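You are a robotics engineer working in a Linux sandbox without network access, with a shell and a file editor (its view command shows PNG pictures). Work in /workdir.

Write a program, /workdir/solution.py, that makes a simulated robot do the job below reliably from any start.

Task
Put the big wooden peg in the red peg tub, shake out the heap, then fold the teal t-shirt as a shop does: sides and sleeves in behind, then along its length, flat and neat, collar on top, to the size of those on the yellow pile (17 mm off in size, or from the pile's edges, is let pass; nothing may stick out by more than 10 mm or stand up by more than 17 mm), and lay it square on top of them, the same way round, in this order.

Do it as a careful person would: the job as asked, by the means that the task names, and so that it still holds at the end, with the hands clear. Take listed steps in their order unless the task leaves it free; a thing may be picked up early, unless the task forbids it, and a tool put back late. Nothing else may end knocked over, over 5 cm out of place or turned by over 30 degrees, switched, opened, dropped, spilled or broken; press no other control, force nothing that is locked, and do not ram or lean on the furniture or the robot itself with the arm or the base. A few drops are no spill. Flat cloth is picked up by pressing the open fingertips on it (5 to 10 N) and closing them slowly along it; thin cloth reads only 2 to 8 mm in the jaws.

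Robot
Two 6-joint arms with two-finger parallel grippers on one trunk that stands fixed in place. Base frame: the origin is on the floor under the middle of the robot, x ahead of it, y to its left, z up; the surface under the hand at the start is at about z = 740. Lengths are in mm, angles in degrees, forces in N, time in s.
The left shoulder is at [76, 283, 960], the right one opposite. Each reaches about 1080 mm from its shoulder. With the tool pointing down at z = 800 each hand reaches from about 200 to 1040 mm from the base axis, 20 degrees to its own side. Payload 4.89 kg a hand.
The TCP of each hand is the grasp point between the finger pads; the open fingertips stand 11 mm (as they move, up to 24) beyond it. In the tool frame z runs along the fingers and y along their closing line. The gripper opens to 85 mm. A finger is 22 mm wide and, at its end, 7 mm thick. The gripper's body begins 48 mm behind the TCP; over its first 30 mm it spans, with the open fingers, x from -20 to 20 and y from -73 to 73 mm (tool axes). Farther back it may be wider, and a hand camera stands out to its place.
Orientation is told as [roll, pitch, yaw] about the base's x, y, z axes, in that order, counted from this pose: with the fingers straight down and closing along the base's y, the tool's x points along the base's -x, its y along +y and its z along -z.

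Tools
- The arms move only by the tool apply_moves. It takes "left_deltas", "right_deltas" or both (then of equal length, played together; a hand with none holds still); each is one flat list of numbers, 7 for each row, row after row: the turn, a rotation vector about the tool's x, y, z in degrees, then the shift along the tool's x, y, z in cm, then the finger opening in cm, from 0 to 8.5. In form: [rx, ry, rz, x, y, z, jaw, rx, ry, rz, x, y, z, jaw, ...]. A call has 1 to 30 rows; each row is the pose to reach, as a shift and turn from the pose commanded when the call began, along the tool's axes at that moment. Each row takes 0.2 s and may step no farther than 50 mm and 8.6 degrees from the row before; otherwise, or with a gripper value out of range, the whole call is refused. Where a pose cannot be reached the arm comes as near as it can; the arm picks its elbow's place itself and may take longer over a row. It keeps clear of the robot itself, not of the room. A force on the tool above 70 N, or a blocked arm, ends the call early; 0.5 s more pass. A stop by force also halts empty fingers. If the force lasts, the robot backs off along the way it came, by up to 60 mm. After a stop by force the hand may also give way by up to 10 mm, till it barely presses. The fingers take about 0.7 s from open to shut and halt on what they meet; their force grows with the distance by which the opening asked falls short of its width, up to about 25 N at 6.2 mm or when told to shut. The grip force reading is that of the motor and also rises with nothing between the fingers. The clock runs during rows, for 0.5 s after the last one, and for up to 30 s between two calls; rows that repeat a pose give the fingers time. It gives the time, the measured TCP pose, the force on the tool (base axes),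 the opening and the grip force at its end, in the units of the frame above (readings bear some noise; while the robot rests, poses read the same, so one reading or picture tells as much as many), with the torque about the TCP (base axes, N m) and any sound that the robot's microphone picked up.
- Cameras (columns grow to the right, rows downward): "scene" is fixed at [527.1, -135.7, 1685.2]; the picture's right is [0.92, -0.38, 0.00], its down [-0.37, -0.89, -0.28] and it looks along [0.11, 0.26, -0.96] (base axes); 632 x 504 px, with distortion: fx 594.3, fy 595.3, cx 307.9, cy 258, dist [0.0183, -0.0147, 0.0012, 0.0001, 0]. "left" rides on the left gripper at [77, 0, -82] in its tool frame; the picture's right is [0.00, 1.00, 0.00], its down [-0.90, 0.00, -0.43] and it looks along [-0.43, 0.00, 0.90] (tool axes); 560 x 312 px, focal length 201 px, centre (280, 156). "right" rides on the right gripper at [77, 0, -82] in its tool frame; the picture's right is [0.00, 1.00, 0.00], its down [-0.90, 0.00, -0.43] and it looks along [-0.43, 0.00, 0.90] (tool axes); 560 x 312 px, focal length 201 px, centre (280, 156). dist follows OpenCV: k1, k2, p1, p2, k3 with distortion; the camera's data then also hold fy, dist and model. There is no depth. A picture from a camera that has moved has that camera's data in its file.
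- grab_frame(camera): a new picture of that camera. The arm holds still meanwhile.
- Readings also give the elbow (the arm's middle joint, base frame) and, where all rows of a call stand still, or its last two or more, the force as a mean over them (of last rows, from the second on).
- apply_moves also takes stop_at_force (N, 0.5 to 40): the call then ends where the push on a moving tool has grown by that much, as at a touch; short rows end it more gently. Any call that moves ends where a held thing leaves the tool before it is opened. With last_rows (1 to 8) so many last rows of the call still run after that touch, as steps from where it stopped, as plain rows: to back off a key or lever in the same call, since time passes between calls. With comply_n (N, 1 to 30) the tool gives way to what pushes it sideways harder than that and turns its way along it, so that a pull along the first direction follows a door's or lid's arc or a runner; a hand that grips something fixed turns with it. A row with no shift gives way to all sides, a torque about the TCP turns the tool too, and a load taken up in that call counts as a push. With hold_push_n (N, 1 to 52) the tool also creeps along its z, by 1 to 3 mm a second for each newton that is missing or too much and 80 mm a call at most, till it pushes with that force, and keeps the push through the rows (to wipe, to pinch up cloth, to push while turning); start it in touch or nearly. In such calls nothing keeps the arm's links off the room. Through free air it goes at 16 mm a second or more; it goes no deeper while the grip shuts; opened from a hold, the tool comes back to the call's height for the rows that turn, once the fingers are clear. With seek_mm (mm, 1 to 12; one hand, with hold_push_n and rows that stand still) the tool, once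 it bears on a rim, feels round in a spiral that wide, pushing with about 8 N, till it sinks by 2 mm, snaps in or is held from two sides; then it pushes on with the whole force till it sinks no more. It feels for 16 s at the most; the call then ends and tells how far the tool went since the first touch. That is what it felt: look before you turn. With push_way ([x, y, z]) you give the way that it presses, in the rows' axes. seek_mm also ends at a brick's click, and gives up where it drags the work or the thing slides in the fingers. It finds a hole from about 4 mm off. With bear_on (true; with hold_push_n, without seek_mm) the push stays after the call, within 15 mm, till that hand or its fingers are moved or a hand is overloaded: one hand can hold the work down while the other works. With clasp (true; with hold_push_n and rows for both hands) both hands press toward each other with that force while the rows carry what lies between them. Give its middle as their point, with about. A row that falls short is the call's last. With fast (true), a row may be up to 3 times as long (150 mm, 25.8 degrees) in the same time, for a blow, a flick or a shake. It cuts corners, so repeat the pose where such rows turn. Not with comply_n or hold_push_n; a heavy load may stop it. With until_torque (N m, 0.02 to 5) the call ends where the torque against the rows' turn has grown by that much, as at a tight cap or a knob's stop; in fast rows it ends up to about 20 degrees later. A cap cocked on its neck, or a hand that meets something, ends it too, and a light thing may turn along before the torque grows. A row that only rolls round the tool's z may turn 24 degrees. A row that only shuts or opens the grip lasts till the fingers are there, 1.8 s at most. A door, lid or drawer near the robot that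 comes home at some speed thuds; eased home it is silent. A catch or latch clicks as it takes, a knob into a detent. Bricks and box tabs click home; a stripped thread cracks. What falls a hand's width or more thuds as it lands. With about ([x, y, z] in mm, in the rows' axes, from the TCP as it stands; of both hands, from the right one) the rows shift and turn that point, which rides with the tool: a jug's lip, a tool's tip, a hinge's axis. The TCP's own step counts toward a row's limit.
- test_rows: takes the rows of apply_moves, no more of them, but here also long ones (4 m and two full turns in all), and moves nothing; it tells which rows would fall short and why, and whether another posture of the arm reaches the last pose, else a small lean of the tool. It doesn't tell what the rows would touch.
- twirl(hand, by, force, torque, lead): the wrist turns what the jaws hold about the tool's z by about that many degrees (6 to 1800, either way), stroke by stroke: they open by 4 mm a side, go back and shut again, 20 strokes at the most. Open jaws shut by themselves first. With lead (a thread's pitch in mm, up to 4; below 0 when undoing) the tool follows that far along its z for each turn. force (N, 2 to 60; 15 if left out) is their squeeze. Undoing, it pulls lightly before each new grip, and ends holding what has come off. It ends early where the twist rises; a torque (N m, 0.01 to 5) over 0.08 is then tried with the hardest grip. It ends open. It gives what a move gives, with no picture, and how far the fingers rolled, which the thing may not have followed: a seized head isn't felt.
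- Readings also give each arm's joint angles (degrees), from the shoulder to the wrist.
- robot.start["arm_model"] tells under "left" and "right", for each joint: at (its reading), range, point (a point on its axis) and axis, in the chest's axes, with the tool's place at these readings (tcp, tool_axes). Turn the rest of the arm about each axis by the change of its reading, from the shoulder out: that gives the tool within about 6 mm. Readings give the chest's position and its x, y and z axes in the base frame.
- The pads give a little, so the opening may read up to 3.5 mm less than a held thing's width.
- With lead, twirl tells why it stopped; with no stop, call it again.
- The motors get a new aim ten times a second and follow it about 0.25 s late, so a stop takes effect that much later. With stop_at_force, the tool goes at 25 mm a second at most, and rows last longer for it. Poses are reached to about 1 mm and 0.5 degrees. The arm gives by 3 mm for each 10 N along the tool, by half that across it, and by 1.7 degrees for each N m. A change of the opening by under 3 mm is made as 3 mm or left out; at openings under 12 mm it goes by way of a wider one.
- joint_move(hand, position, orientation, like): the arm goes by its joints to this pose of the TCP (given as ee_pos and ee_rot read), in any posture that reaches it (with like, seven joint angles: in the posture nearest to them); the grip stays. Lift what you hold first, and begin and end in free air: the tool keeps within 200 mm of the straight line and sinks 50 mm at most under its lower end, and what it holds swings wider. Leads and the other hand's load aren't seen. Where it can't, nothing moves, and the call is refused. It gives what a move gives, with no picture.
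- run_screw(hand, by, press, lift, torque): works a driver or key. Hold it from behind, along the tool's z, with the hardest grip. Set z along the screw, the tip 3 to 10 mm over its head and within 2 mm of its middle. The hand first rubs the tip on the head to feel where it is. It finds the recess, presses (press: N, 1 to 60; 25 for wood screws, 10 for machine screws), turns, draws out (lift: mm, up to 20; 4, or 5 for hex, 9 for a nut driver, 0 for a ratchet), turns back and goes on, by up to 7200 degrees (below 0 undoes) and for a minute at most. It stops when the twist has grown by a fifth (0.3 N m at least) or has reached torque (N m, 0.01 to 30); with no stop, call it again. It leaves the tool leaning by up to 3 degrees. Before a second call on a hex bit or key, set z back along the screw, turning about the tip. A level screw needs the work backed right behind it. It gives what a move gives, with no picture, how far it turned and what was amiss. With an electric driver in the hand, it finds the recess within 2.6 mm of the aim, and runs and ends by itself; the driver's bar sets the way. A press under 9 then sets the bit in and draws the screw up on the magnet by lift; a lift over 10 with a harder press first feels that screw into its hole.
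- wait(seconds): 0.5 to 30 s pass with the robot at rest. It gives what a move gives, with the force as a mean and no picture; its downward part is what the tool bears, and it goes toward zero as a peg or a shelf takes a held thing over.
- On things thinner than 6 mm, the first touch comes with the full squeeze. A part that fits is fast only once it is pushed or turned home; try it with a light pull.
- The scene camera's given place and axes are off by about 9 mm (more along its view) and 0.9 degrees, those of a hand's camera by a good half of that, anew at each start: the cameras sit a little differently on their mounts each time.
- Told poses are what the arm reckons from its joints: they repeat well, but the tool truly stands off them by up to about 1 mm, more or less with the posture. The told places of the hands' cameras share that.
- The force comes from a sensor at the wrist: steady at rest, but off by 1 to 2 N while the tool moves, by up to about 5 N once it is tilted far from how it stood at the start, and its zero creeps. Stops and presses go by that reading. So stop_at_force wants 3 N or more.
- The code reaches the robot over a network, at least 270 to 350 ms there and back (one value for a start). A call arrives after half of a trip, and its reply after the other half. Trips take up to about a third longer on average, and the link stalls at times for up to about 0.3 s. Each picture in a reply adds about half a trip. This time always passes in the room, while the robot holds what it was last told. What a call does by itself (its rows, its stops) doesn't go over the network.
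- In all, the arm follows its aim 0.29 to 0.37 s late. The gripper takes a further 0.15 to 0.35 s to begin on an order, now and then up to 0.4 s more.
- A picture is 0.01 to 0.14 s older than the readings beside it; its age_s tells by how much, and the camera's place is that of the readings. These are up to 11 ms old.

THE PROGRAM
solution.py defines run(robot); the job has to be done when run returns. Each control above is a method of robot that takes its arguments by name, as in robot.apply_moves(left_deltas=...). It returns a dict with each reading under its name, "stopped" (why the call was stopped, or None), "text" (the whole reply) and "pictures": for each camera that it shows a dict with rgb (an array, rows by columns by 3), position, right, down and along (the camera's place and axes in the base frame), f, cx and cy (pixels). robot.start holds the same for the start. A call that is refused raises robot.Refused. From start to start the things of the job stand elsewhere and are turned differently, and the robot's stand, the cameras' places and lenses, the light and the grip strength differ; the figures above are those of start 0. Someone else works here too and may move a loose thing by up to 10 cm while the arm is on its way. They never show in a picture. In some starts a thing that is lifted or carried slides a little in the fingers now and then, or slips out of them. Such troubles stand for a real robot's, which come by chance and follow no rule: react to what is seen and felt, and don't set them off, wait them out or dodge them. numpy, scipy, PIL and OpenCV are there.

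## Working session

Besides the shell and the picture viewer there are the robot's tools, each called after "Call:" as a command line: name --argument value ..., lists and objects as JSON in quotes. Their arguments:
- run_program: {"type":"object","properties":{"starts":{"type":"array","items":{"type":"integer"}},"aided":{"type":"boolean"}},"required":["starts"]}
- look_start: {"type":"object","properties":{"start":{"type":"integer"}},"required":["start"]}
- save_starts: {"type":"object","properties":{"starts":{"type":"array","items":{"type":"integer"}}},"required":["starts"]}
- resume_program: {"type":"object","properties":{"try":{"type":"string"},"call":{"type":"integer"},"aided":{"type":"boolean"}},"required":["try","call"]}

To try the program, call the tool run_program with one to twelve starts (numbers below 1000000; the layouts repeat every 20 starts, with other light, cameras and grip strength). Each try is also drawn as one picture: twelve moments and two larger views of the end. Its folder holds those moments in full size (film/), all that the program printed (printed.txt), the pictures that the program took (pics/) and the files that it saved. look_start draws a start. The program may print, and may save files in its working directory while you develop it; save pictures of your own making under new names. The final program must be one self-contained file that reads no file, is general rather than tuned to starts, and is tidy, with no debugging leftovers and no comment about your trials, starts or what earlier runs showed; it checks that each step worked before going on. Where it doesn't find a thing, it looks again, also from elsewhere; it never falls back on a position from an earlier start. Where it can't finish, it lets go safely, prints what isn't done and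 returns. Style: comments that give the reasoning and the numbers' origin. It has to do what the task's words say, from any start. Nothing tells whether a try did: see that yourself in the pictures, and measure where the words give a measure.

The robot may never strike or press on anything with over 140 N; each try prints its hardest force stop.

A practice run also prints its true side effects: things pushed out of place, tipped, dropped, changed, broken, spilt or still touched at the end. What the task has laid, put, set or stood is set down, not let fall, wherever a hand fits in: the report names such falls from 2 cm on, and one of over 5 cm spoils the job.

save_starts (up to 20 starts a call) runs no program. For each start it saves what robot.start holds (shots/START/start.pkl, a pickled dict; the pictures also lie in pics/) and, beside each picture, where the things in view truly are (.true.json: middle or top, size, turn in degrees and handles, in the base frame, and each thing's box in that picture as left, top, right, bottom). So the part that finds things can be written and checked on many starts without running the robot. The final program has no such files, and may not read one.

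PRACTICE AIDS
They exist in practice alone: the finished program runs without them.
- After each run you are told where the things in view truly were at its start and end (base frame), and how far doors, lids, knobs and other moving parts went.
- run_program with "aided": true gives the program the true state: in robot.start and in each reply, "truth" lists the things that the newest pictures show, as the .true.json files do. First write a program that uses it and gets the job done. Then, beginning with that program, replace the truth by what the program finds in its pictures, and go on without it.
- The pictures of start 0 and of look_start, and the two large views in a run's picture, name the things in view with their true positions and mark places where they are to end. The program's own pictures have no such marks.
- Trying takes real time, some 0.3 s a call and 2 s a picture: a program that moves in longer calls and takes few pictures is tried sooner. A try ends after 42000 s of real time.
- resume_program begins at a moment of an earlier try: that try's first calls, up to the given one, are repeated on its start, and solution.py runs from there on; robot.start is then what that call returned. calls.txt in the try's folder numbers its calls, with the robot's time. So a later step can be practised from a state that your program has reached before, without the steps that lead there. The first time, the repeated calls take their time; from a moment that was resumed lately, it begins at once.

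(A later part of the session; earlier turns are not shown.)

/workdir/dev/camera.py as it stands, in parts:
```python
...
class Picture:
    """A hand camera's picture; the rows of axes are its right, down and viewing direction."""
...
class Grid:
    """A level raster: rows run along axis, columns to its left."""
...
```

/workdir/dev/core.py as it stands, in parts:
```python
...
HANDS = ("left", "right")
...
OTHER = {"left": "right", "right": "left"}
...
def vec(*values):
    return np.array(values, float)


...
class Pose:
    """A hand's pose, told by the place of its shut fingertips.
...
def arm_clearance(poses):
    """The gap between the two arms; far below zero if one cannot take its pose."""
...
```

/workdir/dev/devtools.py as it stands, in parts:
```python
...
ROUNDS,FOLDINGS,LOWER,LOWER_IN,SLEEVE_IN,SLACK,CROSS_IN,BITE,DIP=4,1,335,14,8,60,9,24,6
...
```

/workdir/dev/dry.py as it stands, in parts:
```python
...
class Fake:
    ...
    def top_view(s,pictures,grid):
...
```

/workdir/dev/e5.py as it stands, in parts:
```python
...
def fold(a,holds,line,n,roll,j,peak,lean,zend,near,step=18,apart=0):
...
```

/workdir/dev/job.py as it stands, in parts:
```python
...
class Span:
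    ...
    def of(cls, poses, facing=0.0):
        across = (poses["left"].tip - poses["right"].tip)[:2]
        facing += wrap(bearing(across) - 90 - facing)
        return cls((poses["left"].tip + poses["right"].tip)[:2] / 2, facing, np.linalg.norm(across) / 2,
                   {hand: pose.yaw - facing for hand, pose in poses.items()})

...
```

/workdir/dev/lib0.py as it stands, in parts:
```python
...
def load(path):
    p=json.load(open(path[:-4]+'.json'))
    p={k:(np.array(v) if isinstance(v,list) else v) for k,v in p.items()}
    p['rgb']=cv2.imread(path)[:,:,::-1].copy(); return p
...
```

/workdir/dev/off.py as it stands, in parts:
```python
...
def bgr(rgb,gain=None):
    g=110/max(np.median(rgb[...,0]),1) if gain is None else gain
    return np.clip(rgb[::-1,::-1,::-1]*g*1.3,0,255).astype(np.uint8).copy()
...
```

```bash
cd /workdir && python3 - <<'EOF'
import glob,cv2,numpy as np
rows=[]
for s in (171,161,160):
    fs=sorted(glob.glob(f'runs/015_start{s}/*_hang_*.png'))
    rows.append(np.hstack([cv2.imread(f) for f in fs]))
cv2.imwrite('v/a.png',np.vstack(rows))
EOF
cat dev/dry.py; cat dev/known.py; cat dev/build.sh
```

```text
# dry run: ideal arms, paper-fold cloth, synthetic top views. usage: dry.py [layouts]
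import sys,os,re,traceback,time; sys.path.insert(0,'/workdir/dev')
os.environ['OMP_NUM_THREADS']='1'; os.environ['OPENBLAS_NUM_THREADS']='1'
import numpy as np, cv2
cv2.setNumThreads(1)
from scipy.spatial.transform import Rotation as Rot
os.chdir('/workdir')
from lib0 import start,truth
from known import PILE
FRONT=[520,470,370,320,520,520,320,470,370,420,420,320,370,370,420,470,420,420,470,520]
O0=(0,3,4,7,8,9,11,12,15,16,17)
D=np.diag([-1.,1,-1]); H=('left','right')
hd=lambda a:np.array([np.cos(np.radians(a)),np.sin(np.radians(a))]); lf=lambda v:np.array([-v[1],v[0]])
def dense(poly):
    poly=np.array(poly,float); g=np.mgrid[-300:500:2.,-300:300:2.].reshape(2,-1).T
    from matplotlib.path import Path
    return g[Path(poly).contains_points(g)]
def dense(poly):
    m=np.zeros((500,400),np.uint8); cv2.fillPoly(m,[np.round((np.array(poly,float)[:,::-1]+(400,400))/2).astype(np.int32)],1)
    return np.argwhere(m)*2.-400
half=[(0,52),(45,135),(108,230),(172,182),(165,153),(435,150)]
SHIRT=dense([(25,0)]+half+[(u,-v) for u,v in half[::-1]])
class Fake:
    class Refused(Exception): pass
    def __init__(s,i,ns):
        s.i=i; s.start=start(i); s.T=truth(i); s.ns=ns; s.r=dict(s.start); s.t=0; s.minclr=999; s.bad=0; s.calls=0; s.minobs=999
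        s.peg=np.array(s.T['big wooden peg']['centre'][:2]),s.T['big wooden peg']['yaw']
        t=s.T['red peg tub']; s.tub=ns['Box'](np.array(t['centre'][:2]),hd(t['yaw']+90),140,90,780)
        s.pile=ns['Box'](np.array(PILE[i][:2]),hd(PILE[i][2]),218,183,791)
        c=np.array(s.T['teal t-shirt']['centre'][:2]); sg=1 if i in O0 else -1
        s.cloth=c+sg*dense([(104,70),(40,80),(-30,60),(-60,0),(-112,-72),(-50,-100),(20,-95),(85,-30)]); s.sun=None
        s.held={}; s.state='heap'; s.high=0; s.tips={}
    def apply_moves(s,**k):
        f=3 if k.get('fast') else 1; seq={}; s.calls+=1; ns=s.ns
        for h in H:
            p=np.array(s.r[h+'_ee_pos']);R=Rot.from_euler('xyz',s.r[h+'_ee_rot'],degrees=True).as_matrix()@D
            rows=np.array(k.get(h+'_deltas',[0]*6+[min(s.r.get(h+'_jaw',85),85)/10])).reshape(-1,7); assert len(rows)<=30
            prev=np.zeros(7); seq[h]=[]
            for r in rows:
                assert np.linalg.norm(r[3:6]-prev[3:6])<=5*f and np.degrees((Rot.from_rotvec(prev[:3],degrees=True).inv()*Rot.from_rotvec(r[:3],degrees=True)).magnitude())<=8.6*f and 0<=r[6]<=8.5,(h,r,prev)
                prev=r; seq[h].append((p+R@r[3:6]*10,R@Rot.from_rotvec(r[:3],degrees=True).as_matrix(),r[6]*10))
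        n=max(map(len,seq.values())); s.t+=0.9; s.r['stopped']=None; s.r['text']=''
        for i in range(n):
            P={}; s.t+=0.2
            for h in seq:
                p,R,j=seq[h][min(i,len(seq[h])-1)]
                s.r[h+'_ee_pos']=list(p); s.r[h+'_ee_rot']=list(Rot.from_matrix(R@D).as_euler('xyz',degrees=True)); s.r[h+'_jaw']=j
                A=ns['Arms'].__new__(ns['Arms']); A.reply=s.r; P[h]=A.measured(h,ns['Pose'](np.zeros(3),jaw=j,yaw=s.tips[h].yaw if h in s.tips else 0))
                tip=P[h].tip; s.tips[h]=P[h]
                if j<1 and h not in s.held and s.r[h+'_finger_gap']>10 and tip[2]<860:
                    if np.linalg.norm(tip[:2]-s.peg[0])<8 and tip[2]<750: s.held[h]='peg'
                    elif np.linalg.norm(s.cloth-tip[:2],axis=1).min()<8 and 'hold_push_n' in k: s.held[h]=tip[:2].copy(); s.high=0
                if h in s.held: s.high=max(s.high,tip[2])
                s.r[h+'_finger_gap']=max(j,0 if h not in s.held else 18 if isinstance(s.held[h],str) else 4)
                floor=791 if s.pile.distance(tip[None]*[1,1,0])[0]<0 else 746 if s.tub.distance(tip[None]*[1,1,0])[0]<0 else 740
                if k.get('stop_at_force') and tip[2]<floor: s.r['stopped']='force'; s.r[h+'_ee_pos'][2]+=floor-tip[2]
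                pts=ns['hand_points'](P[h]); o=min(s.tub.distance(pts).min(),s.pile.distance(pts).min())
                if ns['DEV']['stage'] not in('survey',) and o<min(s.minobs-3,0) and floor==740: s.minobs=o; s.say('obstacle %.0f'%o,P)
            if k.get('stop_at_force') and len(s.held)==2 and np.linalg.norm(P['left'].tip-P['right'].tip)>(268 if s.state=='hem' else 465): s.r['stopped']='force'
            rel=[h for h in s.held if s.r[h+'_jaw']>20]
            if rel: s.release(rel,P)
            st=ns['STRETCH']; ns['STRETCH']=816; c=ns['arm_clearance'](P); ns['STRETCH']=st
            if c<48 and c<s.minclr-3 and s.bad<3: s.bad+=1; s.say('clr %.0f'%c,P)
            s.minclr=min(s.minclr,c)
            if s.r['stopped']: break
        s.r['t']=round(s.t,1)
        return dict(s.r)
    def say(s,w,P): print('  L%d %s t%.0f %s'%(s.i,s.ns['DEV']['stage'],s.t,w),[(np.round(p.tip).astype(int).tolist(),round(p.yaw),np.round(p.lean).astype(int).tolist()) for p in P.values()])
    def release(s,rel,P):
        a=[s.held.pop(h) for h in rel]
        if isinstance(a[0],str): s.peg=P[rel[0]].tip[:2],P[rel[0]].yaw; return
        a=np.mean(a,axis=0); b=np.mean([P[h].tip[:2] for h in rel],axis=0)
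        if len(rel)==2:
            ac=P['left'].tip[:2]-P['right'].tip[:2]; w=np.linalg.norm(ac); ac/=w; fw=-lf(ac)
        if s.ns['DEV']['stage'] in('pile','hang'):
            q=SHIRT[(SHIRT[:,0]<222)&(abs(SHIRT[:,1])<90)]; s.cloth=b+fw*(48-q[:,:1])+ac*q[:,1:]; s.state='done'
        elif s.high>1050 and w>350:
            q=SHIRT[SHIRT[:,0]>88]; s.cloth=b+fw*(q[:,:1]-108)+ac*q[:,1:]; s.state='hem'
            s.sun=b+fw*10 if s.i not in O0 else None
            if os.environ.get('FLIP'): s.sun=b+fw*10 if s.i in O0 else None
        elif s.high>1050:
            s.cloth=b+fw*(SHIRT[:,:1]-400)+ac*SHIRT[:,1:]; s.sun=None; s.state='flat'
        else:
            n=(a-b)/np.linalg.norm(a-b); m=(a+b)/2-n*(10 if len(rel)==2 else 0); d=(s.cloth-m)@n
            near=np.ones(len(d),bool) if len(rel)==2 else abs((s.cloth-a)@lf(n))<150
            s.cloth=s.cloth-2*(np.maximum(d,0)*near)[:,None]*n
    def wait(s,seconds): return dict(s.r)
    def grab_frame(s,camera):
        s.t+=0.6; d=dict(s.start['pictures'][camera])
        if camera!='scene':
            R=Rot.from_euler('xyz',s.r[camera+'_ee_rot'],degrees=True).as_matrix()@D
            d.update(position=np.array(s.r[camera+'_ee_pos'])+R@[77,0,-82],right=R@[0,1,0],down=R@[-.903,0,-.43],along=R@[-.43,0,.903])
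        return dict(pictures={camera:d})
    def top_view(s,pictures,grid):
        ns=s.ns; seen=s.real(pictures,grid)[1]; pl=grid.place(np.indices(grid.shape).transpose(1,2,0))
        im=np.zeros(grid.shape+(3,),np.float32); im[:]=(140,103,70)
        inb=lambda b:(abs(b.local(pl))<(b.length/2,b.width/2)).all(2)
        im[inb(s.tub)]=(160,70,65); im[inb(s.pile)]=(200,165,80)
        r=np.linalg.norm(pl-s.pile.place(90,0),axis=2); im[(abs(r-40)<3)&inb(s.pile)]*=0.7
        pb=ns['Box'](s.peg[0],hd(s.peg[1]),90,18); bar=inb(pb); im*=1-0.6*ns['blur'](bar,7/grid.step)[...,None]
        q=pb.local(pl); im[bar&(abs(q[...,1])>-0.17*(q[...,0]+3))]=(190,150,100)
        m=np.zeros(grid.shape,np.uint8); c=np.round(grid.cell(s.cloth)).astype(int); c=c[(c>=0).all(1)&(c<grid.shape).all(1)]; m[c[:,0],c[:,1]]=1
        m=cv2.morphologyEx(m,cv2.MORPH_CLOSE,np.ones((5,5),np.uint8)); im[m>0]=(65,105,100)
        if s.sun is not None: im[np.linalg.norm(pl-s.sun,axis=2)<24]=230
        return im,seen
def one(i):
    ns={'__name__':'sol'}; import types; mod=types.ModuleType('sol'); sys.modules['sol']=mod; ns=mod.__dict__
    exec(compile(open('/workdir/solution.py').read(),'/workdir/solution.py','exec'),ns)
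    f=Fake(i,ns); os.makedirs(f'/tmp/dry/{i}',exist_ok=True); os.chdir(f'/tmp/dry/{i}'); os.system('rm -f *')
    ns.setdefault('DEV',{'stage':'?'})
    f.real=ns['top_view']; ns['top_view']=f.top_view; ns['calibrate']=lambda *a:{h:np.zeros(6) for h in H}
    ns['find_front_edge']=lambda *a:ns['Box'](np.array([FRONT[i]+10.,0]),hd(0)); ns['keep']=lambda *a:ns['DEV'].update(n=ns['DEV']['n']+1)
    t=time.process_time(); ns['print']=lambda *a,**k:print(*a,**k) if k or 'Not' in str(a[0]) else None
    try: ns['run'](f)
    except Exception: print(i,traceback.format_exc()[-700:])
    os.chdir('/workdir'); L=open(f'/tmp/dry/{i}/log.txt').read()
    print('L%d %s t %.0f calls %d cpu %.0f clr %.0f'%(i,f.state,f.t,f.calls,time.process_time()-t,f.minclr),re.findall('MISHAP (.*)',L)[:2],flush=True)
if __name__=='__main__':
    from multiprocessing import Pool
    with Pool(os.cpu_count(),maxtasksperchild=1) as p: p.map(one,[int(a) for a in sys.argv[1:]] or range(20),chunksize=1)
KNOWN= [[665.9, 354.5, 1057.8], [539.7, 486.6, 1079.7], [485.6, 375.6, 1107.8], [686.8, 386.3, 1014.3], [562.5, 477.6, 1047.4], [512.8, 515.6, 1105.5], [514.0, 487.7, 1029.7], [532.5, 349.8, 1091.4], [517.4, 392.9, 1101.5], [585.6, 515.8, 1076.2], [444.5, 448.3, 1062.3], [617.9, 515.1, 1016.5], [647.3, 317.8, 1110.4], [590.4, 226.3, 1006.7], [486.4, 427.6, 1110.7], [489.9, 272.8, 1074.4], [460.0, 394.5, 1025.6], [602.6, 474.6, 1070.2], [505.0, 379.0, 1031.2], [653.8, 335.3, 1039.0]]

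PILE=[[703.0, -410.0, 10.0], [683.0, -363.0, -10.0], [555.0, -330.0, 13.0], [557.0, -484.0, -16.0], [785.0, -275.0, 25.0], [725.0, -249.0, 25.0], [536.0, -334.0, 22.0], [673.0, -409.0, -2.0], [634.0, -281.0, -23.0], [676.0, -263.0, -2.0], [638.0, -216.0, 2.0], [581.0, -279.0, 3.0], [575.0, -373.0, 12.0], [610.0, -442.0, -19.0], [630.0, -255.0, -8.0], [722.0, -347.0, 15.0], [637.0, -271.0, 19.0], [673.0, -226.0, 8.0], [690.0, -202.0, -10.0], [755.0, -327.0, 32.0]]
#!/bin/bash
cd /workdir; cat dev/core.py dev/camera.py dev/find.py dev/cloth.py dev/job.py dev/devtools.py dev/variant.py > solution.py
```

View /workdir/v/a.png

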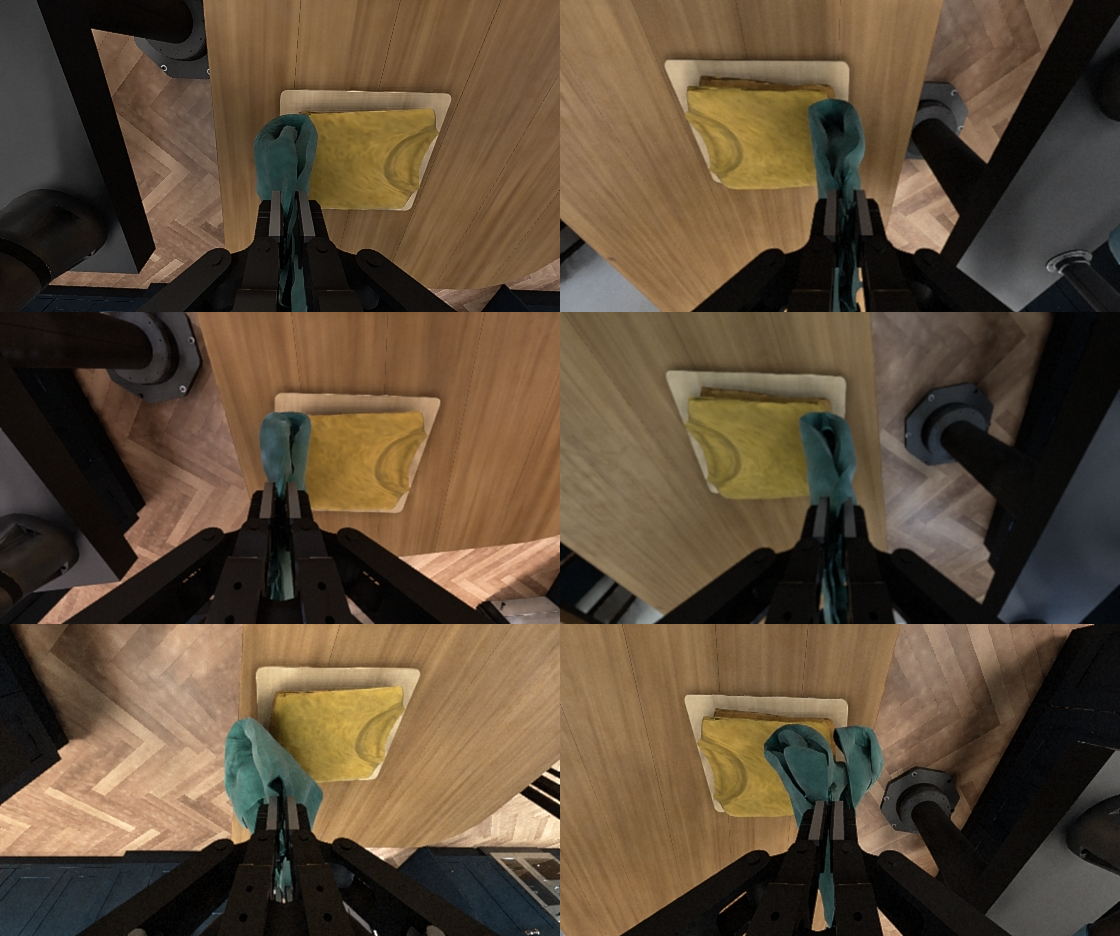

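```bash
cd /workdir
python3 dev/dry.py 2>&1 | head -30; for i in $(seq 0 19); do grep -h "^bench" /tmp/dry/$i/log.txt | sed -E 's/.*centre=array\(\[([^]]*)\]\).*\) ([-0-9.]+)$/\1 \2/' | cut -c1-24; done | paste -sd';'; cat dev/find.py
```

```text
L0 done t 239 calls 85 cpu 9 clr 60 []
L1 done t 234 calls 84 cpu 9 clr 58 []
L3 done t 239 calls 85 cpu 9 clr 58 []
L2 done t 232 calls 84 cpu 9 clr 60 []
L4 done t 237 calls 85 cpu 9 clr 59 []
L5 done t 233 calls 84 cpu 9 clr 60 []
L6 done t 234 calls 84 cpu 9 clr 58 []
L7 done t 237 calls 85 cpu 8 clr 56 []
L8 done t 235 calls 85 cpu 8 clr 56 []
L9 done t 239 calls 85 cpu 8 clr 58 []
L10 done t 230 calls 84 cpu 7 clr 58 []
L11 done t 234 calls 85 cpu 7 clr 55 []
L13 done t 237 calls 84 cpu 6 clr 58 []
L12 done t 238 calls 85 cpu 7 clr 58 []
L14 done t 231 calls 84 cpu 7 clr 58 []
L15 done t 233 calls 85 cpu 6 clr 55 []
L17 done t 234 calls 85 cpu 6 clr 60 []
L16 done t 238 calls 85 cpu 7 clr 58 []
L18 done t 233 calls 84 cpu 5 clr 58 []
L19 done t 233 calls 84 cpu 5 clr 56 []
540., -40. -6.3039778436;490.,  70. 42.4;410.,  65. 38.8295517009;450., -25. 54.25;540.,  75. -5.9814436715;540., 140. 20.4912192952;340.,  55. 41.5677595947;490.,   5. 44.1245073323;410.,  85. 10.2795389498;450., 120. 18.6897059569;440., 150. 3.88536495732;450.,  90. 8.94226721252;400.,  -5. 19.3746427580;570., -45. 17.9682038011;440., 115. -5.3696281227;490.,  20. 24.6139367881;440., 120. 50.9593288100;440., 160. 40.6452079035;490., 190. 0.95373627952;540.,  55. 24.0509682361


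# ---------------------------------------------------------------- finding things

def top_view(pictures, grid):
    """A mosaic in which each cell comes from the nearest camera that sees it, and where one does."""
    places = grid.place(np.indices(grid.shape).transpose(1, 2, 0))
    mosaic, nearest = np.zeros((*grid.shape, 3), np.float32), np.full(grid.shape, np.inf)
    for picture in pictures:
        rgb, valid = grid.view(picture)
        offset = places - picture.position[:2]
        distance = offset[..., 0] ** 2 + offset[..., 1] ** 2 + (picture.position[2] - grid.z) ** 2
        better = valid & (distance < nearest)
        if better.any():
            # The cameras' gains differ by up to a factor of two.
            mosaic[better] = rgb[better] * 110 / max(np.percentile(picture.rgb[:FREE_ROWS:4, ::4, 1], 70), 20)
            nearest[better] = distance[better]
    return mosaic, np.isfinite(nearest)


def tints(rgb):
    """Two colour ratios that hardly change with the light: red over green, and green over red and blue.

    Measured: wood 0.3 and 0.1, teal -0.5 and 0.5, yellow 0.2 and 0.5, red 0.7 and -0.4.
    The tests below split the differences.
    """
    red, green, blue = np.log(blur(rgb, 0.7) + 4).transpose(2, 0, 1)
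    return red - green, 2 * green - red - blue


def is_teal(rgb):
    warm, green = tints(rgb)
    return (warm < -0.1) & (green > 0.2)


def is_yellow(rgb):
    warm, green = tints(rgb)
    return (warm > 0) & (green > 0.31)


def is_red(rgb):
    warm, green = tints(rgb)
    return (warm > 0.35) & (green < -0.17)


def is_wood(rgb):
    """Tells wood from the red tub, even where that shines."""
    return tints(rgb)[1] > -0.05


def largest_patch(mask):
    """The largest connected part of a mask, with its holes filled."""
    labels, count = ndimage.label(ndimage.binary_opening(mask))
    if not count:
        return np.zeros_like(mask)
    return ndimage.binary_fill_holes(labels == 1 + np.argmax(np.bincount(labels.ravel())[1:]))


@dataclass(frozen=True)
class Box:
    """An upright box, or just a frame: u runs along axis, v to its left."""
    centre: np.ndarray
    axis: np.ndarray
    length: float = 0.0
    width: float = 0.0
    top: float = 0.0

    @classmethod
    def around(cls, points, top=0.0):
        centre, (a, b), angle = cv2.minAreaRect(points.astype(np.float32))
        return cls(vec(*centre), heading(angle + (0 if a > b else 90)), max(a, b), min(a, b), top)

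    def local(self, points):
        return (np.asarray(points)[..., :2] - self.centre) @ np.array([self.axis, left_of(self.axis)]).T

    def place(self, u, v):
        return self.centre + u * self.axis + v * left_of(self.axis)

    def distance(self, points):
        """How far points (x, y, z) lie outside the box; negative inside."""
        beyond = np.c_[np.abs(self.local(points)) - (self.length / 2, self.width / 2), points[:, 2] - self.top]
        return np.linalg.norm(np.maximum(beyond, 0), axis=1) + np.minimum(beyond.max(axis=1), 0)


def find_box(pictures, grid, colour, least_area):
    """The box round the largest patch of a colour, or None."""
    rgb, seen = top_view(pictures, grid)
    cells = np.argwhere(largest_patch(colour(rgb) & seen))
    if len(cells) * grid.step ** 2 < least_area:
        return None
    return Box.around(grid.place(cells), grid.z)


def collar_end(pictures, pile):
    """The pile with its axis pointing to the collar, whose ring shows darker than plain cloth."""
    grid = Grid(pile.centre, (pile.length / 2 - 22, pile.width / 4), pile.top, axis=pile.axis)
    light = np.log(top_view(pictures, grid)[0].sum(axis=2) + 30)
    lines = np.abs(blur(light, 1.5) - blur(light, 7))
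    third = len(lines) // 3
    return pile if lines[-third:].mean() > lines[:third].mean() else replace(pile, axis=-pile.axis)


PEG_LENGTH, PEG_WIDTH, PEG_HEIGHT = 90.0, 18.0, 16.0


def peg_pattern(angle, step):
    """How a peg looks from above: a light bar, slit open at its tail, in its own shadow."""
    grid = Grid(np.zeros(2), (54, 54), 0.0, step / 3)
    u, v = np.moveaxis(Box(np.zeros(2), heading(angle)).local(grid.place(np.indices(grid.shape).T).transpose(1, 0, 2)), -1, 0)
    bar = (np.abs(u) < PEG_LENGTH / 2) & (np.abs(v) < PEG_WIDTH / 2)
    wood = bar & (np.abs(v) > -0.17 * (u + 3))
    pattern = np.where(wood, 0.4, -blur(bar, 21 / step))
    return blur(pattern, 3)[::3, ::3]


def find_peg(pictures, grid, angles=range(0, 360, 8)):
    """The best match of a peg as (correlation, box)."""
    rgb, seen = top_view(pictures, grid)
    light = np.log(rgb.sum(axis=2) + 30)
    plain = seen & ~is_teal(rgb)
    smooth = blur(light * plain, 20 / grid.step) / (blur(plain, 20 / grid.step) + 1e-6)
    light = np.clip(np.where(plain, light - smooth, 0), -0.5, 0.5).astype(np.float32)
    # A little added grain keeps unseen, blank areas from matching.
    light += np.random.default_rng(0).normal(0, 0.03, light.shape).astype(np.float32)
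    best = (-1.0, None)
    for angle in angles:
        pattern = peg_pattern(angle - bearing(grid.axis), grid.step)
        _, score, _, (column, row) = cv2.minMaxLoc(cv2.matchTemplate(light, pattern, cv2.TM_CCOEFF_NORMED))
        if score > best[0]:
            centre = grid.place(vec(row, column) + (len(pattern) - 1) / 2)
            best = (score, Box(centre, heading(angle), PEG_LENGTH, PEG_WIDTH, grid.z))
    return best


def find_front_edge(pictures, table):
    """The table's near edge as a frame that points onto the table.

    It is the line with the sharpest change of colour that has plain wood just beyond it.
    """
    best = (-np.inf, None)
    for angle in range(-8, 9, 2):
        grid = Grid(vec(500, 0), (320, 450), table, 3.0, heading(angle))
        total, count = np.zeros(grid.shape[0] - 2), np.zeros(grid.shape[0] - 2)
        for picture in pictures:
            rgb, valid = grid.view(picture)
            logs = np.log(rgb + 10)
            valid = valid[2:] & valid[:-2]
            total += (np.minimum(np.abs(logs[2:] - logs[:-2]).sum(axis=2), 0.5) * valid).sum(axis=1)
            count += valid.sum(axis=1)
        change = total / (count + 50)
        for row in range(len(change) - 12):
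            score = change[row] - change[row + 3:row + 12].mean()
            if score > best[0]:
                best = (score, Box(grid.place((row + 1, (grid.shape[1] - 1) / 2)), grid.axis))
    return best[1]
```

```bash
cd /workdir && cat > dev/t_two.py <<'EOF'
import sys; sys.path.insert(0,'/workdir/dev')
exec(open('/workdir/dev/off.py').read())
B=[(540,-40),(490,70),(410,65),(450,-25),(540,75),(540,140),(340,55),(490,5),(410,85),(450,120),(440,150),(450,90),(400,-5),(570,-45),(440,115),(490,20),(440,120),(440,160),(490,190),(540,55)]
UL=float(sys.argv[1]) if len(sys.argv)>1 else 385
def best(c,side,far,phase):
    near=OTHER[far]; res=[]
    pts={'pinch':((148,202,36),(UL,150,36),0,2),'top':((148,93,0),(UL,93,0),0,60),'end':((148,2,30),(UL,54,30),30,16)}[phase]
    for la,lb in sorted(product(range(-44,45,6),repeat=2),key=np.linalg.norm):
        P={h:Pose(vec(c[0]+p[0],c[1]+side*p[1],740+pts[3]),0,vec(l,side*pts[2]),p[2]) for h,p,l in ((near,pts[0],la),(far,pts[1],lb))}
        if arm_clearance(P)>58: return f'{la:3d},{lb:3d}'
    return '   X   '
for i,c in enumerate(B):
    print('%2d'%i,c,*[f"| {'R' if s<0 else 'L'} far={f[0]}: "+' '.join(best(c,s,f,p) for p in ('pinch','end')) for s in (-1,1) for f in HANDS])
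EOF
python3 dev/t_two.py 385
```

```text
 0 (540, -40) | R far=l:    X     22, 10 | R far=r:  28,  4  22, 16 | L far=l:  22,  4    X    | L far=r:    X     28,  4
 1 (490, 70) | R far=l:  16, 16  16, -2 | R far=r:   4, -2  28, 22 | L far=l:  22, -2   4,  4 | L far=r:    X     10,  4
 2 (410, 65) | R far=l:  -2, -2   4, -8 | R far=r:   4, -2  -2,  4 | L far=l:  10, -2  -2, -2 | L far=r:  16, 22   4, -2
 3 (450, -25) | R far=l:  16, 22   4, -2 | R far=r:  10, -2   4,  4 | L far=l:   4, -2  10, 10 | L far=r:   4, 10   4, -8
 4 (540, 75) | R far=l:  22, 22  28,  4 | R far=r:  16,  4    X    | L far=l:  34,  4  28, 16 | L far=r:    X     28, 16
 5 (540, 140) | R far=l:  16, 16  34,  4 | R far=r:  22, 10    X    | L far=l:  34,  4  16, 10 | L far=r:    X       X   
 6 (340, 55) | R far=l:  -2, -2   4, -2 | R far=r:   4, -2  -2, -2 | L far=l:   4, -2  -2, -2 | L far=r:  -2,  4   4, -2
 7 (490, 5) | R far=l:  22, 22  10, -2 | R far=r:  16, -2  22, 16 | L far=l:  16, -2  10, 10 | L far=r:  28, 28  10, -2
 8 (410, 85) | R far=l:  -2, -2   4, -8 | R far=r:   4, -2   4, 10 | L far=l:  10, -8  -2, -2 | L far=r:  16, 22   4, -2
 9 (450, 120) | R far=l:  -2, -2  16, -2 | R far=r:   4, -2  28, 22 | L far=l:  22, -2  -2, -2 | L far=r:    X      4, -2
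10 (440, 150) | R far=l:  -2, -2  16, -2 | R far=r:   4, -2  40, 28 | L far=l:  22, -2  -2, -2 | L far=r:    X      4, -2
11 (450, 90) | R far=l:   4,  4  10, -8 | R far=r:   4, -2  16, 16 | L far=l:  16, -2  -2, -2 | L far=r:    X      4, -2
12 (400, -5) | R far=l:  -2,  4   4, -2 | R far=r:   4, -2  -2, -2 | L far=l:   4, -2  -2, -2 | L far=r:  -2,  4   4, -2
13 (570, -45) | R far=l:    X     40, 22 | R far=r:  34, 10    X    | L far=l:  28, 10    X    | L far=r:    X     34, 10
14 (440, 115) | R far=l:  -2, -2  10, -8 | R far=r:   4, -2  28, 22 | L far=l:  16, -8  -2, -2 | L far=r:    X      4, -2
15 (490, 20) | R far=l:  22, 22  16, -2 | R far=r:  16, -2  22, 16 | L far=l:  16, -2  10, 10 | L far=r:  28, 28  10, -2
16 (440, 120) | R far=l:  -2, -2  16, -2 | R far=r:   4, -2  28, 22 | L far=l:  16, -8  -2, -2 | L far=r:    X      4, -2
17 (440, 160) | R far=l:  -2, -2  16, -2 | R far=r:   4, -2    X    | L far=l:  22, -2  -2, -2 | L far=r:    X     10,  4
18 (490, 190) | R far=l:  -2, -2  28, -2 | R far=r:  16, 10    X    | L far=l:    X      4, -2 | L far=r:    X     34, 22
19 (540, 55) | R far=l:  34, 28  28,  4 | R far=r:  16,  4    X    | L far=l:  34,  4  22, 16 | L far=r:    X     22, 10
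```

```bash
cd /workdir && ls runs | tr '\n' ' '; sed -n 60,166p dev/e6.py | cut -c1-220; ls runs/008_start*/ | head -70 | tr '\n' ' '
```

```text
002_start8 003_start11 003_start2 003_start6 003_start8 004_start10 004_start11 004_start12 004_start13 004_start14 004_start16 004_start17 004_start2 004_start3 004_start6 004_start8 004_start9 005_start1 005_start10 005_start13 005_start14 005_start18 005_start19 005_start2 005_start22 005_start26 005_start33 005_start5 005_start6 006_start2 007_start19 008_start1 008_start10 008_start11 008_start13 008_start14 008_start16 008_start18 008_start19 008_start2 008_start6 008_start8 008_start9 010_start105 011_start100 011_start101 011_start103 011_start104 011_start106 011_start110 011_start111 011_start113 011_start117 011_start118 011_start119 012_start100 012_start114 013_start120 013_start121 013_start122 013_start123 013_start124 013_start125 013_start126 013_start127 013_start128 013_start129 013_start130 013_start131 014_start141 014_start143 014_start145 014_start150 014_start152 014_start153 014_start154 014_start155 014_start156 014_start157 014_start158 014_start159 015_start160 015_start161 015_start162 015_start163 015_start165 015_start166 015_start167 015_start169 015_start171 015_start173 015_start176 015_start177         Q={h:within_reach(h,P[h].but(lean=P[h].lean+vec(0,-SIDE[h]*e))) for h,e in zip(HANDS,(l,r))}
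        k=arm_clearance(Q)
        if best is None or k>best[0]: best=(k,Q)
        if k>40: break
    return best[1]
def run(robot):
    a = Arms(robot); n=which(robot); yc=YC[n]; fr=FRONT[n]
    # sleeve hold, cross-fold release, transfer
    V={2:(0,0,'fold'),6:(1,1,'collar'),10:(2,0,'collar'),13:(0,1,'fold'),14:(1,0,'fold2'),1:(2,1,'fold'),19:(0,0,'collar'),18:(1,1,'fold2'),
       8:(2,0,'fold2'),9:(0,1,'collar'),16:(1,0,'fold'),11:(2,1,'collar'),5:(0,0,'fold'),4:(0,0,'collar'),0:(0,0,'collar'),3:(0,0,'fold')}[n]
    sv,rv,tv=V; log(V)
    c=vec(*thing(robot.start, 'teal t-shirt')['centre'][:2]); o0=n in (0,3,4,7,8,9,11,12,15,16,17)
    if o0: G={'left':Pose(at(c+[74,52],TZ+3),48,jaw=40),'right':Pose(at(c-[86,56],TZ+5),90,jaw=40)}
    else: G={'left':Pose(at(c+[86,56],TZ+5),-90,jaw=40),'right':Pose(at(c-[74,52],TZ+3),48,jaw=40)}
    a.move({h:g.shifted(0,SIDE[h]*120,210) for h,g in G.items()})
    pinch(a,{h:(g,vec(0,0)) for h,g in G.items()},hz=140)
    w=222
    if o0:
        d=vec(0,-1); c0=vec(fr+240,yc-170); Y={h:0 for h in HANDS}; way=vec(0,1)
    else:
        d=vec(1,0); c0=vec(fr+30,yc); Y={h:-SIDE[h]*90 for h in HANDS}; way=d
    a.move({h:a.pose[h].shifted(0,0,130) for h in HANDS},span(c0,d,w,1125,Y)); say(a,'lifted')
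    a.move(*[span(c0,d,w,z,Y) for z in (1235,1235,1115,1115,1235,1235,1115,1115)],step=140,turn=24,fast=True)
    a.move(span(c0-way*10,d,w,1050,Y),span(c0+way*300,d,w,760,Y)); say(a,'laid')
    a.move({h:a.pose[h].but(jaw=50) for h in HANDS})
    t=top(a,fr+220,yc,'1pass1')
    H=[vec(*p[:2]) for p in t['own_corners'][:2]]; mid=(H[0]+H[1])/2
    H.sort(key=lambda p:-p@left_of(way)); e=unit(H[0]-H[1]); u=left_of(e)
    if o0: a.move({'left':Pose(vec(fr+60,yc+150,930),0,jaw=30),'right':Pose(vec(fr+250,yc-250,930),0,jaw=30)})
    near={h:bearing(-u)+180-SIDE[h]*90 for h in HANDS}
    near={h:wrap(bearing(way)-SIDE[h]*90,360.1) for h in HANDS}
    G=grips({h:(P-e*SIDE[h]*15-u*18,u,30) for h,P in zip(HANDS,H)},near)
    pinch(a,G)
    w=np.linalg.norm(a.pose['left'].tip-a.pose['right'].tip)/2+9
    Y={h:a.pose[h].yaw-wrap(bearing(-u)) for h in HANDS}; Y={h:round(y/90)*90 for h,y in Y.items()}; log(Y,w)
    X=vec(1,0); S=lambda x,z:span(vec(x,yc),X,w,z,Y)
    xe=fr+12+435-14; b=bearing(-u); m=mid-u*90
    legs=[span(m,-u,w,930,{h:Y[h]+b for h in HANDS})]
    if o0: legs+=[span(m+(vec(fr+60,yc)-m)*k,heading(b*(1-k)),w,1120+60*k,{h:Y[h]+b*(1-k) for h in HANDS}) for k in (0.01,.25,.5,.75)]
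    a.move(*legs,S(fr+20,1215)); say(a,'hang')
    a.move(*[S(fr+20,z) for z in (1290,1290,1200,1200,1290,1290,1200,1200)],step=140,turn=24,fast=True)
    a.move(S(fr-50,1200),S(fr-50,880),S(fr+50,800),S(xe-60,775),S(xe,750)); say(a,'laid')
    a.move({h:a.pose[h].but(jaw=30) for h in HANDS})
    a.move({h:within_reach(h,a.pose[h].shifted(35,0,0)) for h in HANDS},step=18)
    t=top(a,fr+230,yc,'3flat')
    H,mid,u,v=frame(t); T=vec(*t['neck'][:2])-u*9; W=184
    S=dict(zip((1,-1),sorted([vec(*p[:2]) for p in t['own_corners'][2:]],key=lambda p:-p[1])))
    def park(h):
        if abs(a.pose[h].tip[1]-yc)<350: a.move({h:Pose(vec(fr+100,yc+SIDE[h]*380,950),0,jaw=30)})
    for h in ('right','left'):
        s=SIDE[h]; nv=v*s; park(OTHER[h]); tip=S[s]
        if (tip-T)@nv<205: tip=T+u*108+nv*228; log('sleeve folded')
        nn=unit(0.75*nv+0.66*u) if sv==1 else nv
        hold=[tip-nv*20+u*6,tip+u*27-nv*24-nn*15,tip+u*24-nv*42][sv]
        pinch(a,grips({h:(hold,nn,(32,30,40)[sv])},{h:0}))
        dd=(hold-T)@nv-W/2
        arc(a,{h:hold-nv*(2*dd-8)},0.7,{h:nv*30},TZ+(16 if h=='right' else 20),dyaw=(s*83 if sv==1 else 0))
        release(a,[h],-nv)
    t=top(a,fr+230,yc,'4half')
    H=frame(t)[0]; T=vec(*t['neck'][:2])-u*9
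    for h,P in zip(HANDS,H):
        s=SIDE[h]; nv=v*s
        if (P-T)@nv<105: log('flipped'); continue
        park(OTHER[h]); hold=P-nv*20-u*16
        pinch(a,grips({h:(hold,nv,34)},{h:0}))
        arc(a,{h:hold+nv*(66-(hold-T)@nv)},0.8,{h:nv*30},TZ+14)
        release(a,[h],-nv,wipe=20)
    t=top(a,fr+230,yc,'5sides')
    H=frame(t)[0]; sh=(((H[0]+H[1])/2)-T)@u
    a.move({h:Pose(vec(fr+280,yc+SIDE[h]*150,880),-SIDE[h]*90,jaw=30) for h in HANDS})
    G=grips({h:(T+u*(sh-24)+v*SIDE[h]*68,u,36) for h in HANDS},{h:-SIDE[h]*90 for h in HANDS},turns=(0,10,-10,20,-20,30,-30))
    pinch(a,G)
    end=(52 if tv=='collar' else 57)+435-sh
    arc(a,{h:T+u*end+v*SIDE[h]*72 for h in HANDS},0.7,{h:u*(25,0)[rv]-v*SIDE[h]*10 for h in HANDS},TZ+(30,36)[rv],step=30)
    release(a,HANDS,-u,wipe=(30,15)[rv],jaw=30)
    t=top(a,fr+130,yc,'6packet',1020)
    pile=[PILE[n]]; pc=vec(*pile[0][:2]); pu=heading(pile[0][2]); pv=left_of(pu); PZ=791
    T=vec(*t['neck'][:2])-u*9
    cs=[vec(*p[:2])-T for p in t['corners']]; Lp=np.mean(sorted(p@u for p in cs)[2:]); vs=sorted(p@v for p in cs); v0=np.mean(vs); Wp=np.mean(vs[2:])-np.mean(vs[:2]); log('packet',Lp,Wp,v0)
    near={h:-SIDE[h]*90 for h in HANDS}; dy=bearing(pu)-bearing(u)
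    a.move({h:Pose(vec(fr+130,yc+SIDE[h]*150,880),-SIDE[h]*90,jaw=40) for h in HANDS})
    if tv=='collar': G=grips({h:(T+u*56+v*(v0+SIDE[h]*(Wp/2-22)),-u,50) for h in HANDS},near); grip=56
    else:
        g=(24,36)[tv=='fold2']
        G=grips({h:(T+u*(Lp-g)+v*(v0+SIDE[h]*(Wp/2-20)),u,g+16) for h in HANDS},near)
    pinch(a,G); snap(a,'7grip',('right',))
    w=np.linalg.norm(a.pose['left'].tip-a.pose['right'].tip)/2+3; m=(a.pose['left'].tip+a.pose['right'].tip)[:2]/2
    Y={h:a.pose[h].yaw for h in HANDS}; L={h:a.pose[h].lean for h in HANDS}
    Y2={h:Y[h]+dy for h in HANDS}; L2=lambda l:{h:-pv*SIDE[h]*np.linalg.norm(L[h])+pu*l for h in HANDS}
    P=lambda s,z,l=0:span(pc+pu*s,pu,w,PZ+z,Y2,L2(l))
    if tv=='collar':
        Lh=Lp-grip
        a.move(span(m+u*40,u,w,TZ+90,Y,L),span(m+u*120,u,w,TZ+Lh+10,Y,L),span(m+u*130,u,w,PZ+Lh+45,Y,L),P(-125,Lh+45),step=28); say(a,'over'); snap(a,'8hang',('scene',))
        a.move(P(-125,Lh-5),P(-40,Lh-70,-10),P(114-grip-20,35,-25),P(114-grip+2,20,-30),step=20); say(a,'on pile')
        release(a,HANDS,pu,wipe=40,jaw=36,dz=6)
    else:
        Lh=Lp-g
        a.move(span(m-u*40,u,w,TZ+90,Y,L),span(m-u*140,u,w,TZ+Lh+10,Y,L),span(m-u*150,u,w,PZ+Lh+40,Y,L),P(112,Lh+40),step=28); say(a,'over'); snap(a,'8hang',('scene',))
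        a.move(P(112,Lh+5),P(20,Lh-85,10),P(-114+g+22,40,30),P(-114+g,18,35),step=20); say(a,'on pile')
        release(a,HANDS,-pu,wipe=25,jaw=36,dz=6)
    a.move({'left':Pose(at(pc+[-30,330],950),-90,vec(0,-20))},{'right':within_reach('right',Pose(at(pc-[40,0],1040),0,vec(-10,0))),'left':Pose(at(pc+[0,230],815),-90,vec(0,-45))})
    t=snap(a,'9end',('right','left')); z1=t['top_z']
    rows=[Pose(at(pc-pu*92+pv*k,PZ+z),wrist_yaw('right',bearing(pu)-90,90),jaw=0) for k in (60,0,-60) for z in (60,9,9,60)]
    a.move({'left':Pose(at(pc+[0,330],900),-90,vec(0,-45))},*[{'right':r} for r in rows])
    a.move({'right':within_reach('right',Pose(at(pc-[40,0],1040),0,vec(-10,0))),'left':Pose(at(pc+[0,230],815),-90,vec(0,-45))})
    t=snap(a,'9pat',('right','left'))
    print(n,V,z1,t['top_z'])
runs/008_start1/: 1pass1_left.json 1pass1_left.png 3flat_left.json 3flat_left.png 4half_left.json 4half_left.png 5sides_left.json 5sides_left.png 6packet_left.json 6packet_left.png 7grip_right.json 7grip_right.png 8hang_scene.json 8hang_scene.png 9end_left.json 9end_left.png 9end_right.json 9end_right.png 9pat_left.json 9pat_left.png 9pat_right.json 9pat_right.png calls.txt film.png log.txt printed.txt solution.py  runs/008_start10/: 1pass1_left.json 1pass1_left.png 3flat_left.json 3flat_left.png 4half_left.json 4half_left.png 5sides_left.json 5sides_left.png 6packet_left.json 6packet_left.png 7grip_right.json 7grip_right.png 8hang_scene.json 8hang_scene.png 9end_left.json 9end_left.png 9end_right.json 9end_right.png 9pat_left.json 9pat_left.png 9pat_right.json 9pat_right.png calls.txt film.png log.txt printed.txt solution.py  runs/008_start11/: 1pass1_left.json 1pass1_left.png 3flat_left.json 3flat_left.png 4half_left.json 4half_left.png 5sides_left.json 5sides_left.png 6packet_left.json 6packet_left.png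 7grip_right.json 
```

```bash
cd /workdir && cat dev/lib0.py | head -40; python3 - <<'EOF'
import sys; sys.path.insert(0,'/workdir/dev')
exec(open('/workdir/dev/off.py').read())
rows=[[],[],[]]
for s in (2,6,10,13,14,8,9,16,11):
    for r,tag in zip(rows,('3flat','4half','5sides')):
        try:
            ps=[Picture.of(lib0.load(f'/workdir/runs/008_start{s}/{tag}_{h}.png'),30) for h in HANDS]
        except Exception as e: print(s,e); r.append(np.zeros((334,167,3),np.uint8)); continue
        c=np.mean([p.position[:2] for p in ps],0)
        rgb,seen=top_view(ps,Grid(c,(250,250 if tag=='3flat' else 170),748,1.5))
        im=cv2.resize(bgr(rgb,1.0),(170,250) if tag!='3flat' else (170,170))
        d=json.load(open(f'/workdir/runs/008_start{s}/{tag}_left.json')); 
        t=[x for x in d.get('truth',[]) if x['name']=='teal t-shirt']
        cv2.putText(im,f"{s} {t[0]['top_z']-740 if t else ''}",(3,14),0,0.5,(0,255,255),1); r.append(im)
cv2.imwrite('/workdir/v/a.png',np.vstack([np.hstack(r) for r in rows]))
EOF
```

```text
import pickle, numpy as np, cv2, json
def proj(pic,P):
    P=np.asarray(P,float); d=P-pic['position']
    x=d@pic['right']; y=d@pic['down']; z=d@pic['along']
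    x=x/z;y=y/z
    if 'dist' in pic:
        k1,k2,p1,p2,k3=pic['dist']; r2=x*x+y*y; g=1+k1*r2+k2*r2*r2+k3*r2**3
        x,y=x*g+2*p1*x*y+p2*(r2+2*x*x), y*g+p1*(r2+2*y*y)+2*p2*x*y
    return np.stack([pic['cx']+pic['f']*x, pic['cy']+pic.get('fy',pic['f'])*y],-1), z
def ortho(pic,x0,x1,y0,y1,z,res=1.0):
    xs=np.arange(x1,x0,-res); ys=np.arange(y1,y0,-res)
    X,Y=np.meshgrid(xs,ys,indexing='ij')
    uv,zz=proj(pic,np.stack([X,Y,np.full_like(X,z)],-1))
    uv[zz<=0]=-10
    return cv2.remap(pic['rgb'],uv[...,0].astype(np.float32),uv[...,1].astype(np.float32),cv2.INTER_CUBIC)
def truth(i):
    th={}
    for cam in('scene','left','right'):
        for t in json.load(open(f'shots/{i}/pics/000_{cam}.true.json'))['things']:
            th.setdefault(t['name'],t)
    return th
def start(i): return pickle.load(open(f'shots/{i}/start.pkl','rb'))
import glob, os
def load(path):
    p=json.load(open(path[:-4]+'.json'))
    p={k:(np.array(v) if isinstance(v,list) else v) for k,v in p.items()}
    p['rgb']=cv2.imread(path)[:,:,::-1].copy(); return p
def sheet(paths,out,cols=3,w=632):
    ims=[]
    for p in paths:
        im=cv2.imread(p) if isinstance(p,str) else p
        im=cv2.resize(im,(w,int(im.shape[0]*w/im.shape[1])),interpolation=cv2.INTER_AREA if im.shape[1]>w else cv2.INTER_CUBIC)
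        if isinstance(p,str): cv2.putText(im,p.split('/')[1][-9:]+' '+os.path.basename(p)[:-4],(4,16),0,0.5,(0,255,255),1)
        ims.append(im)
    rows=[]
    for i in range(0,len(ims),cols):
        r=ims[i:i+cols]; H=max(x.shape[0] for x in r)
        r=[np.pad(x,((0,H-x.shape[0]),(0,0),(0,0))) for x in r]+[np.zeros((H,w,3),np.uint8)]*(cols-len(r))
        rows.append(np.hstack(r))
    cv2.imwrite(out,np.vstack(rows))
2 [Errno 2] No such file or directory: '/workdir/runs/008_start2/3flat_right.json'
2 [Errno 2] No such file or directory: '/workdir/runs/008_start2/4half_right.json'
2 [Errno 2] No such file or directory: '/workdir/runs/008_start2/5sides_right.json'
6 [Errno 2] No such file or directory: '/workdir/runs/008_start6/3flat_right.json'
6 [Errno 2] No such file or directory: '/workdir/runs/008_start6/4half_right.json'
6 [Errno 2] No such file or directory: '/workdir/runs/008_start6/5sides_right.json'
10 [Errno 2] No such file or directory: '/workdir/runs/008_start10/3flat_right.json'
10 [Errno 2] No such file or directory: '/workdir/runs/008_start10/4half_right.json'
10 [Errno 2] No such file or directory: '/workdir/runs/008_start10/5sides_right.json'
13 [Errno 2] No such file or directory: '/workdir/runs/008_start13/3flat_right.json'
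13 [Errno 2] No such file or directory: '/workdir/runs/008_start13/4half_right.json'
13 [Errno 2] No such file or directory: '/workdir/runs/008_start13/5sides_right.json'
14 [Errno 2] No such file or directory: '/workdir/runs/008_start14/3flat_right.json'
14 [Errno 2] No such file or directory: '/workdir/runs/008_start14/4half_right.json'
14 [Errno 2] No such file or directory: '/workdir/runs/008_start14/5sides_right.json'
8 [Errno 2] No such file or directory: '/workdir/runs/008_start8/3flat_right.json'
8 [Errno 2] No such file or directory: '/workdir/runs/008_start8/4half_right.json'
8 [Errno 2] No such file or directory: '/workdir/runs/008_start8/5sides_right.json'
9 [Errno 2] No such file or directory: '/workdir/runs/008_start9/3flat_right.json'
9 [Errno 2] No such file or directory: '/workdir/runs/008_start9/4half_right.json'
9 [Errno 2] No such file or directory: '/workdir/runs/008_start9/5sides_right.json'
16 [Errno 2] No such file or directory: '/workdir/runs/008_start16/3flat_right.json'
16 [Errno 2] No such file or directory: '/workdir/runs/008_start16/4half_right.json'
16 [Errno 2] No such file or directory: '/workdir/runs/008_start16/5sides_right.json'
11 [Errno 2] No such file or directory: '/workdir/runs/008_start11/3flat_right.json'
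11 [Errno 2] No such file or directory: '/workdir/runs/008_start11/4half_right.json'
11 [Errno 2] No such file or directory: '/workdir/runs/008_start11/5sides_right.json'
```

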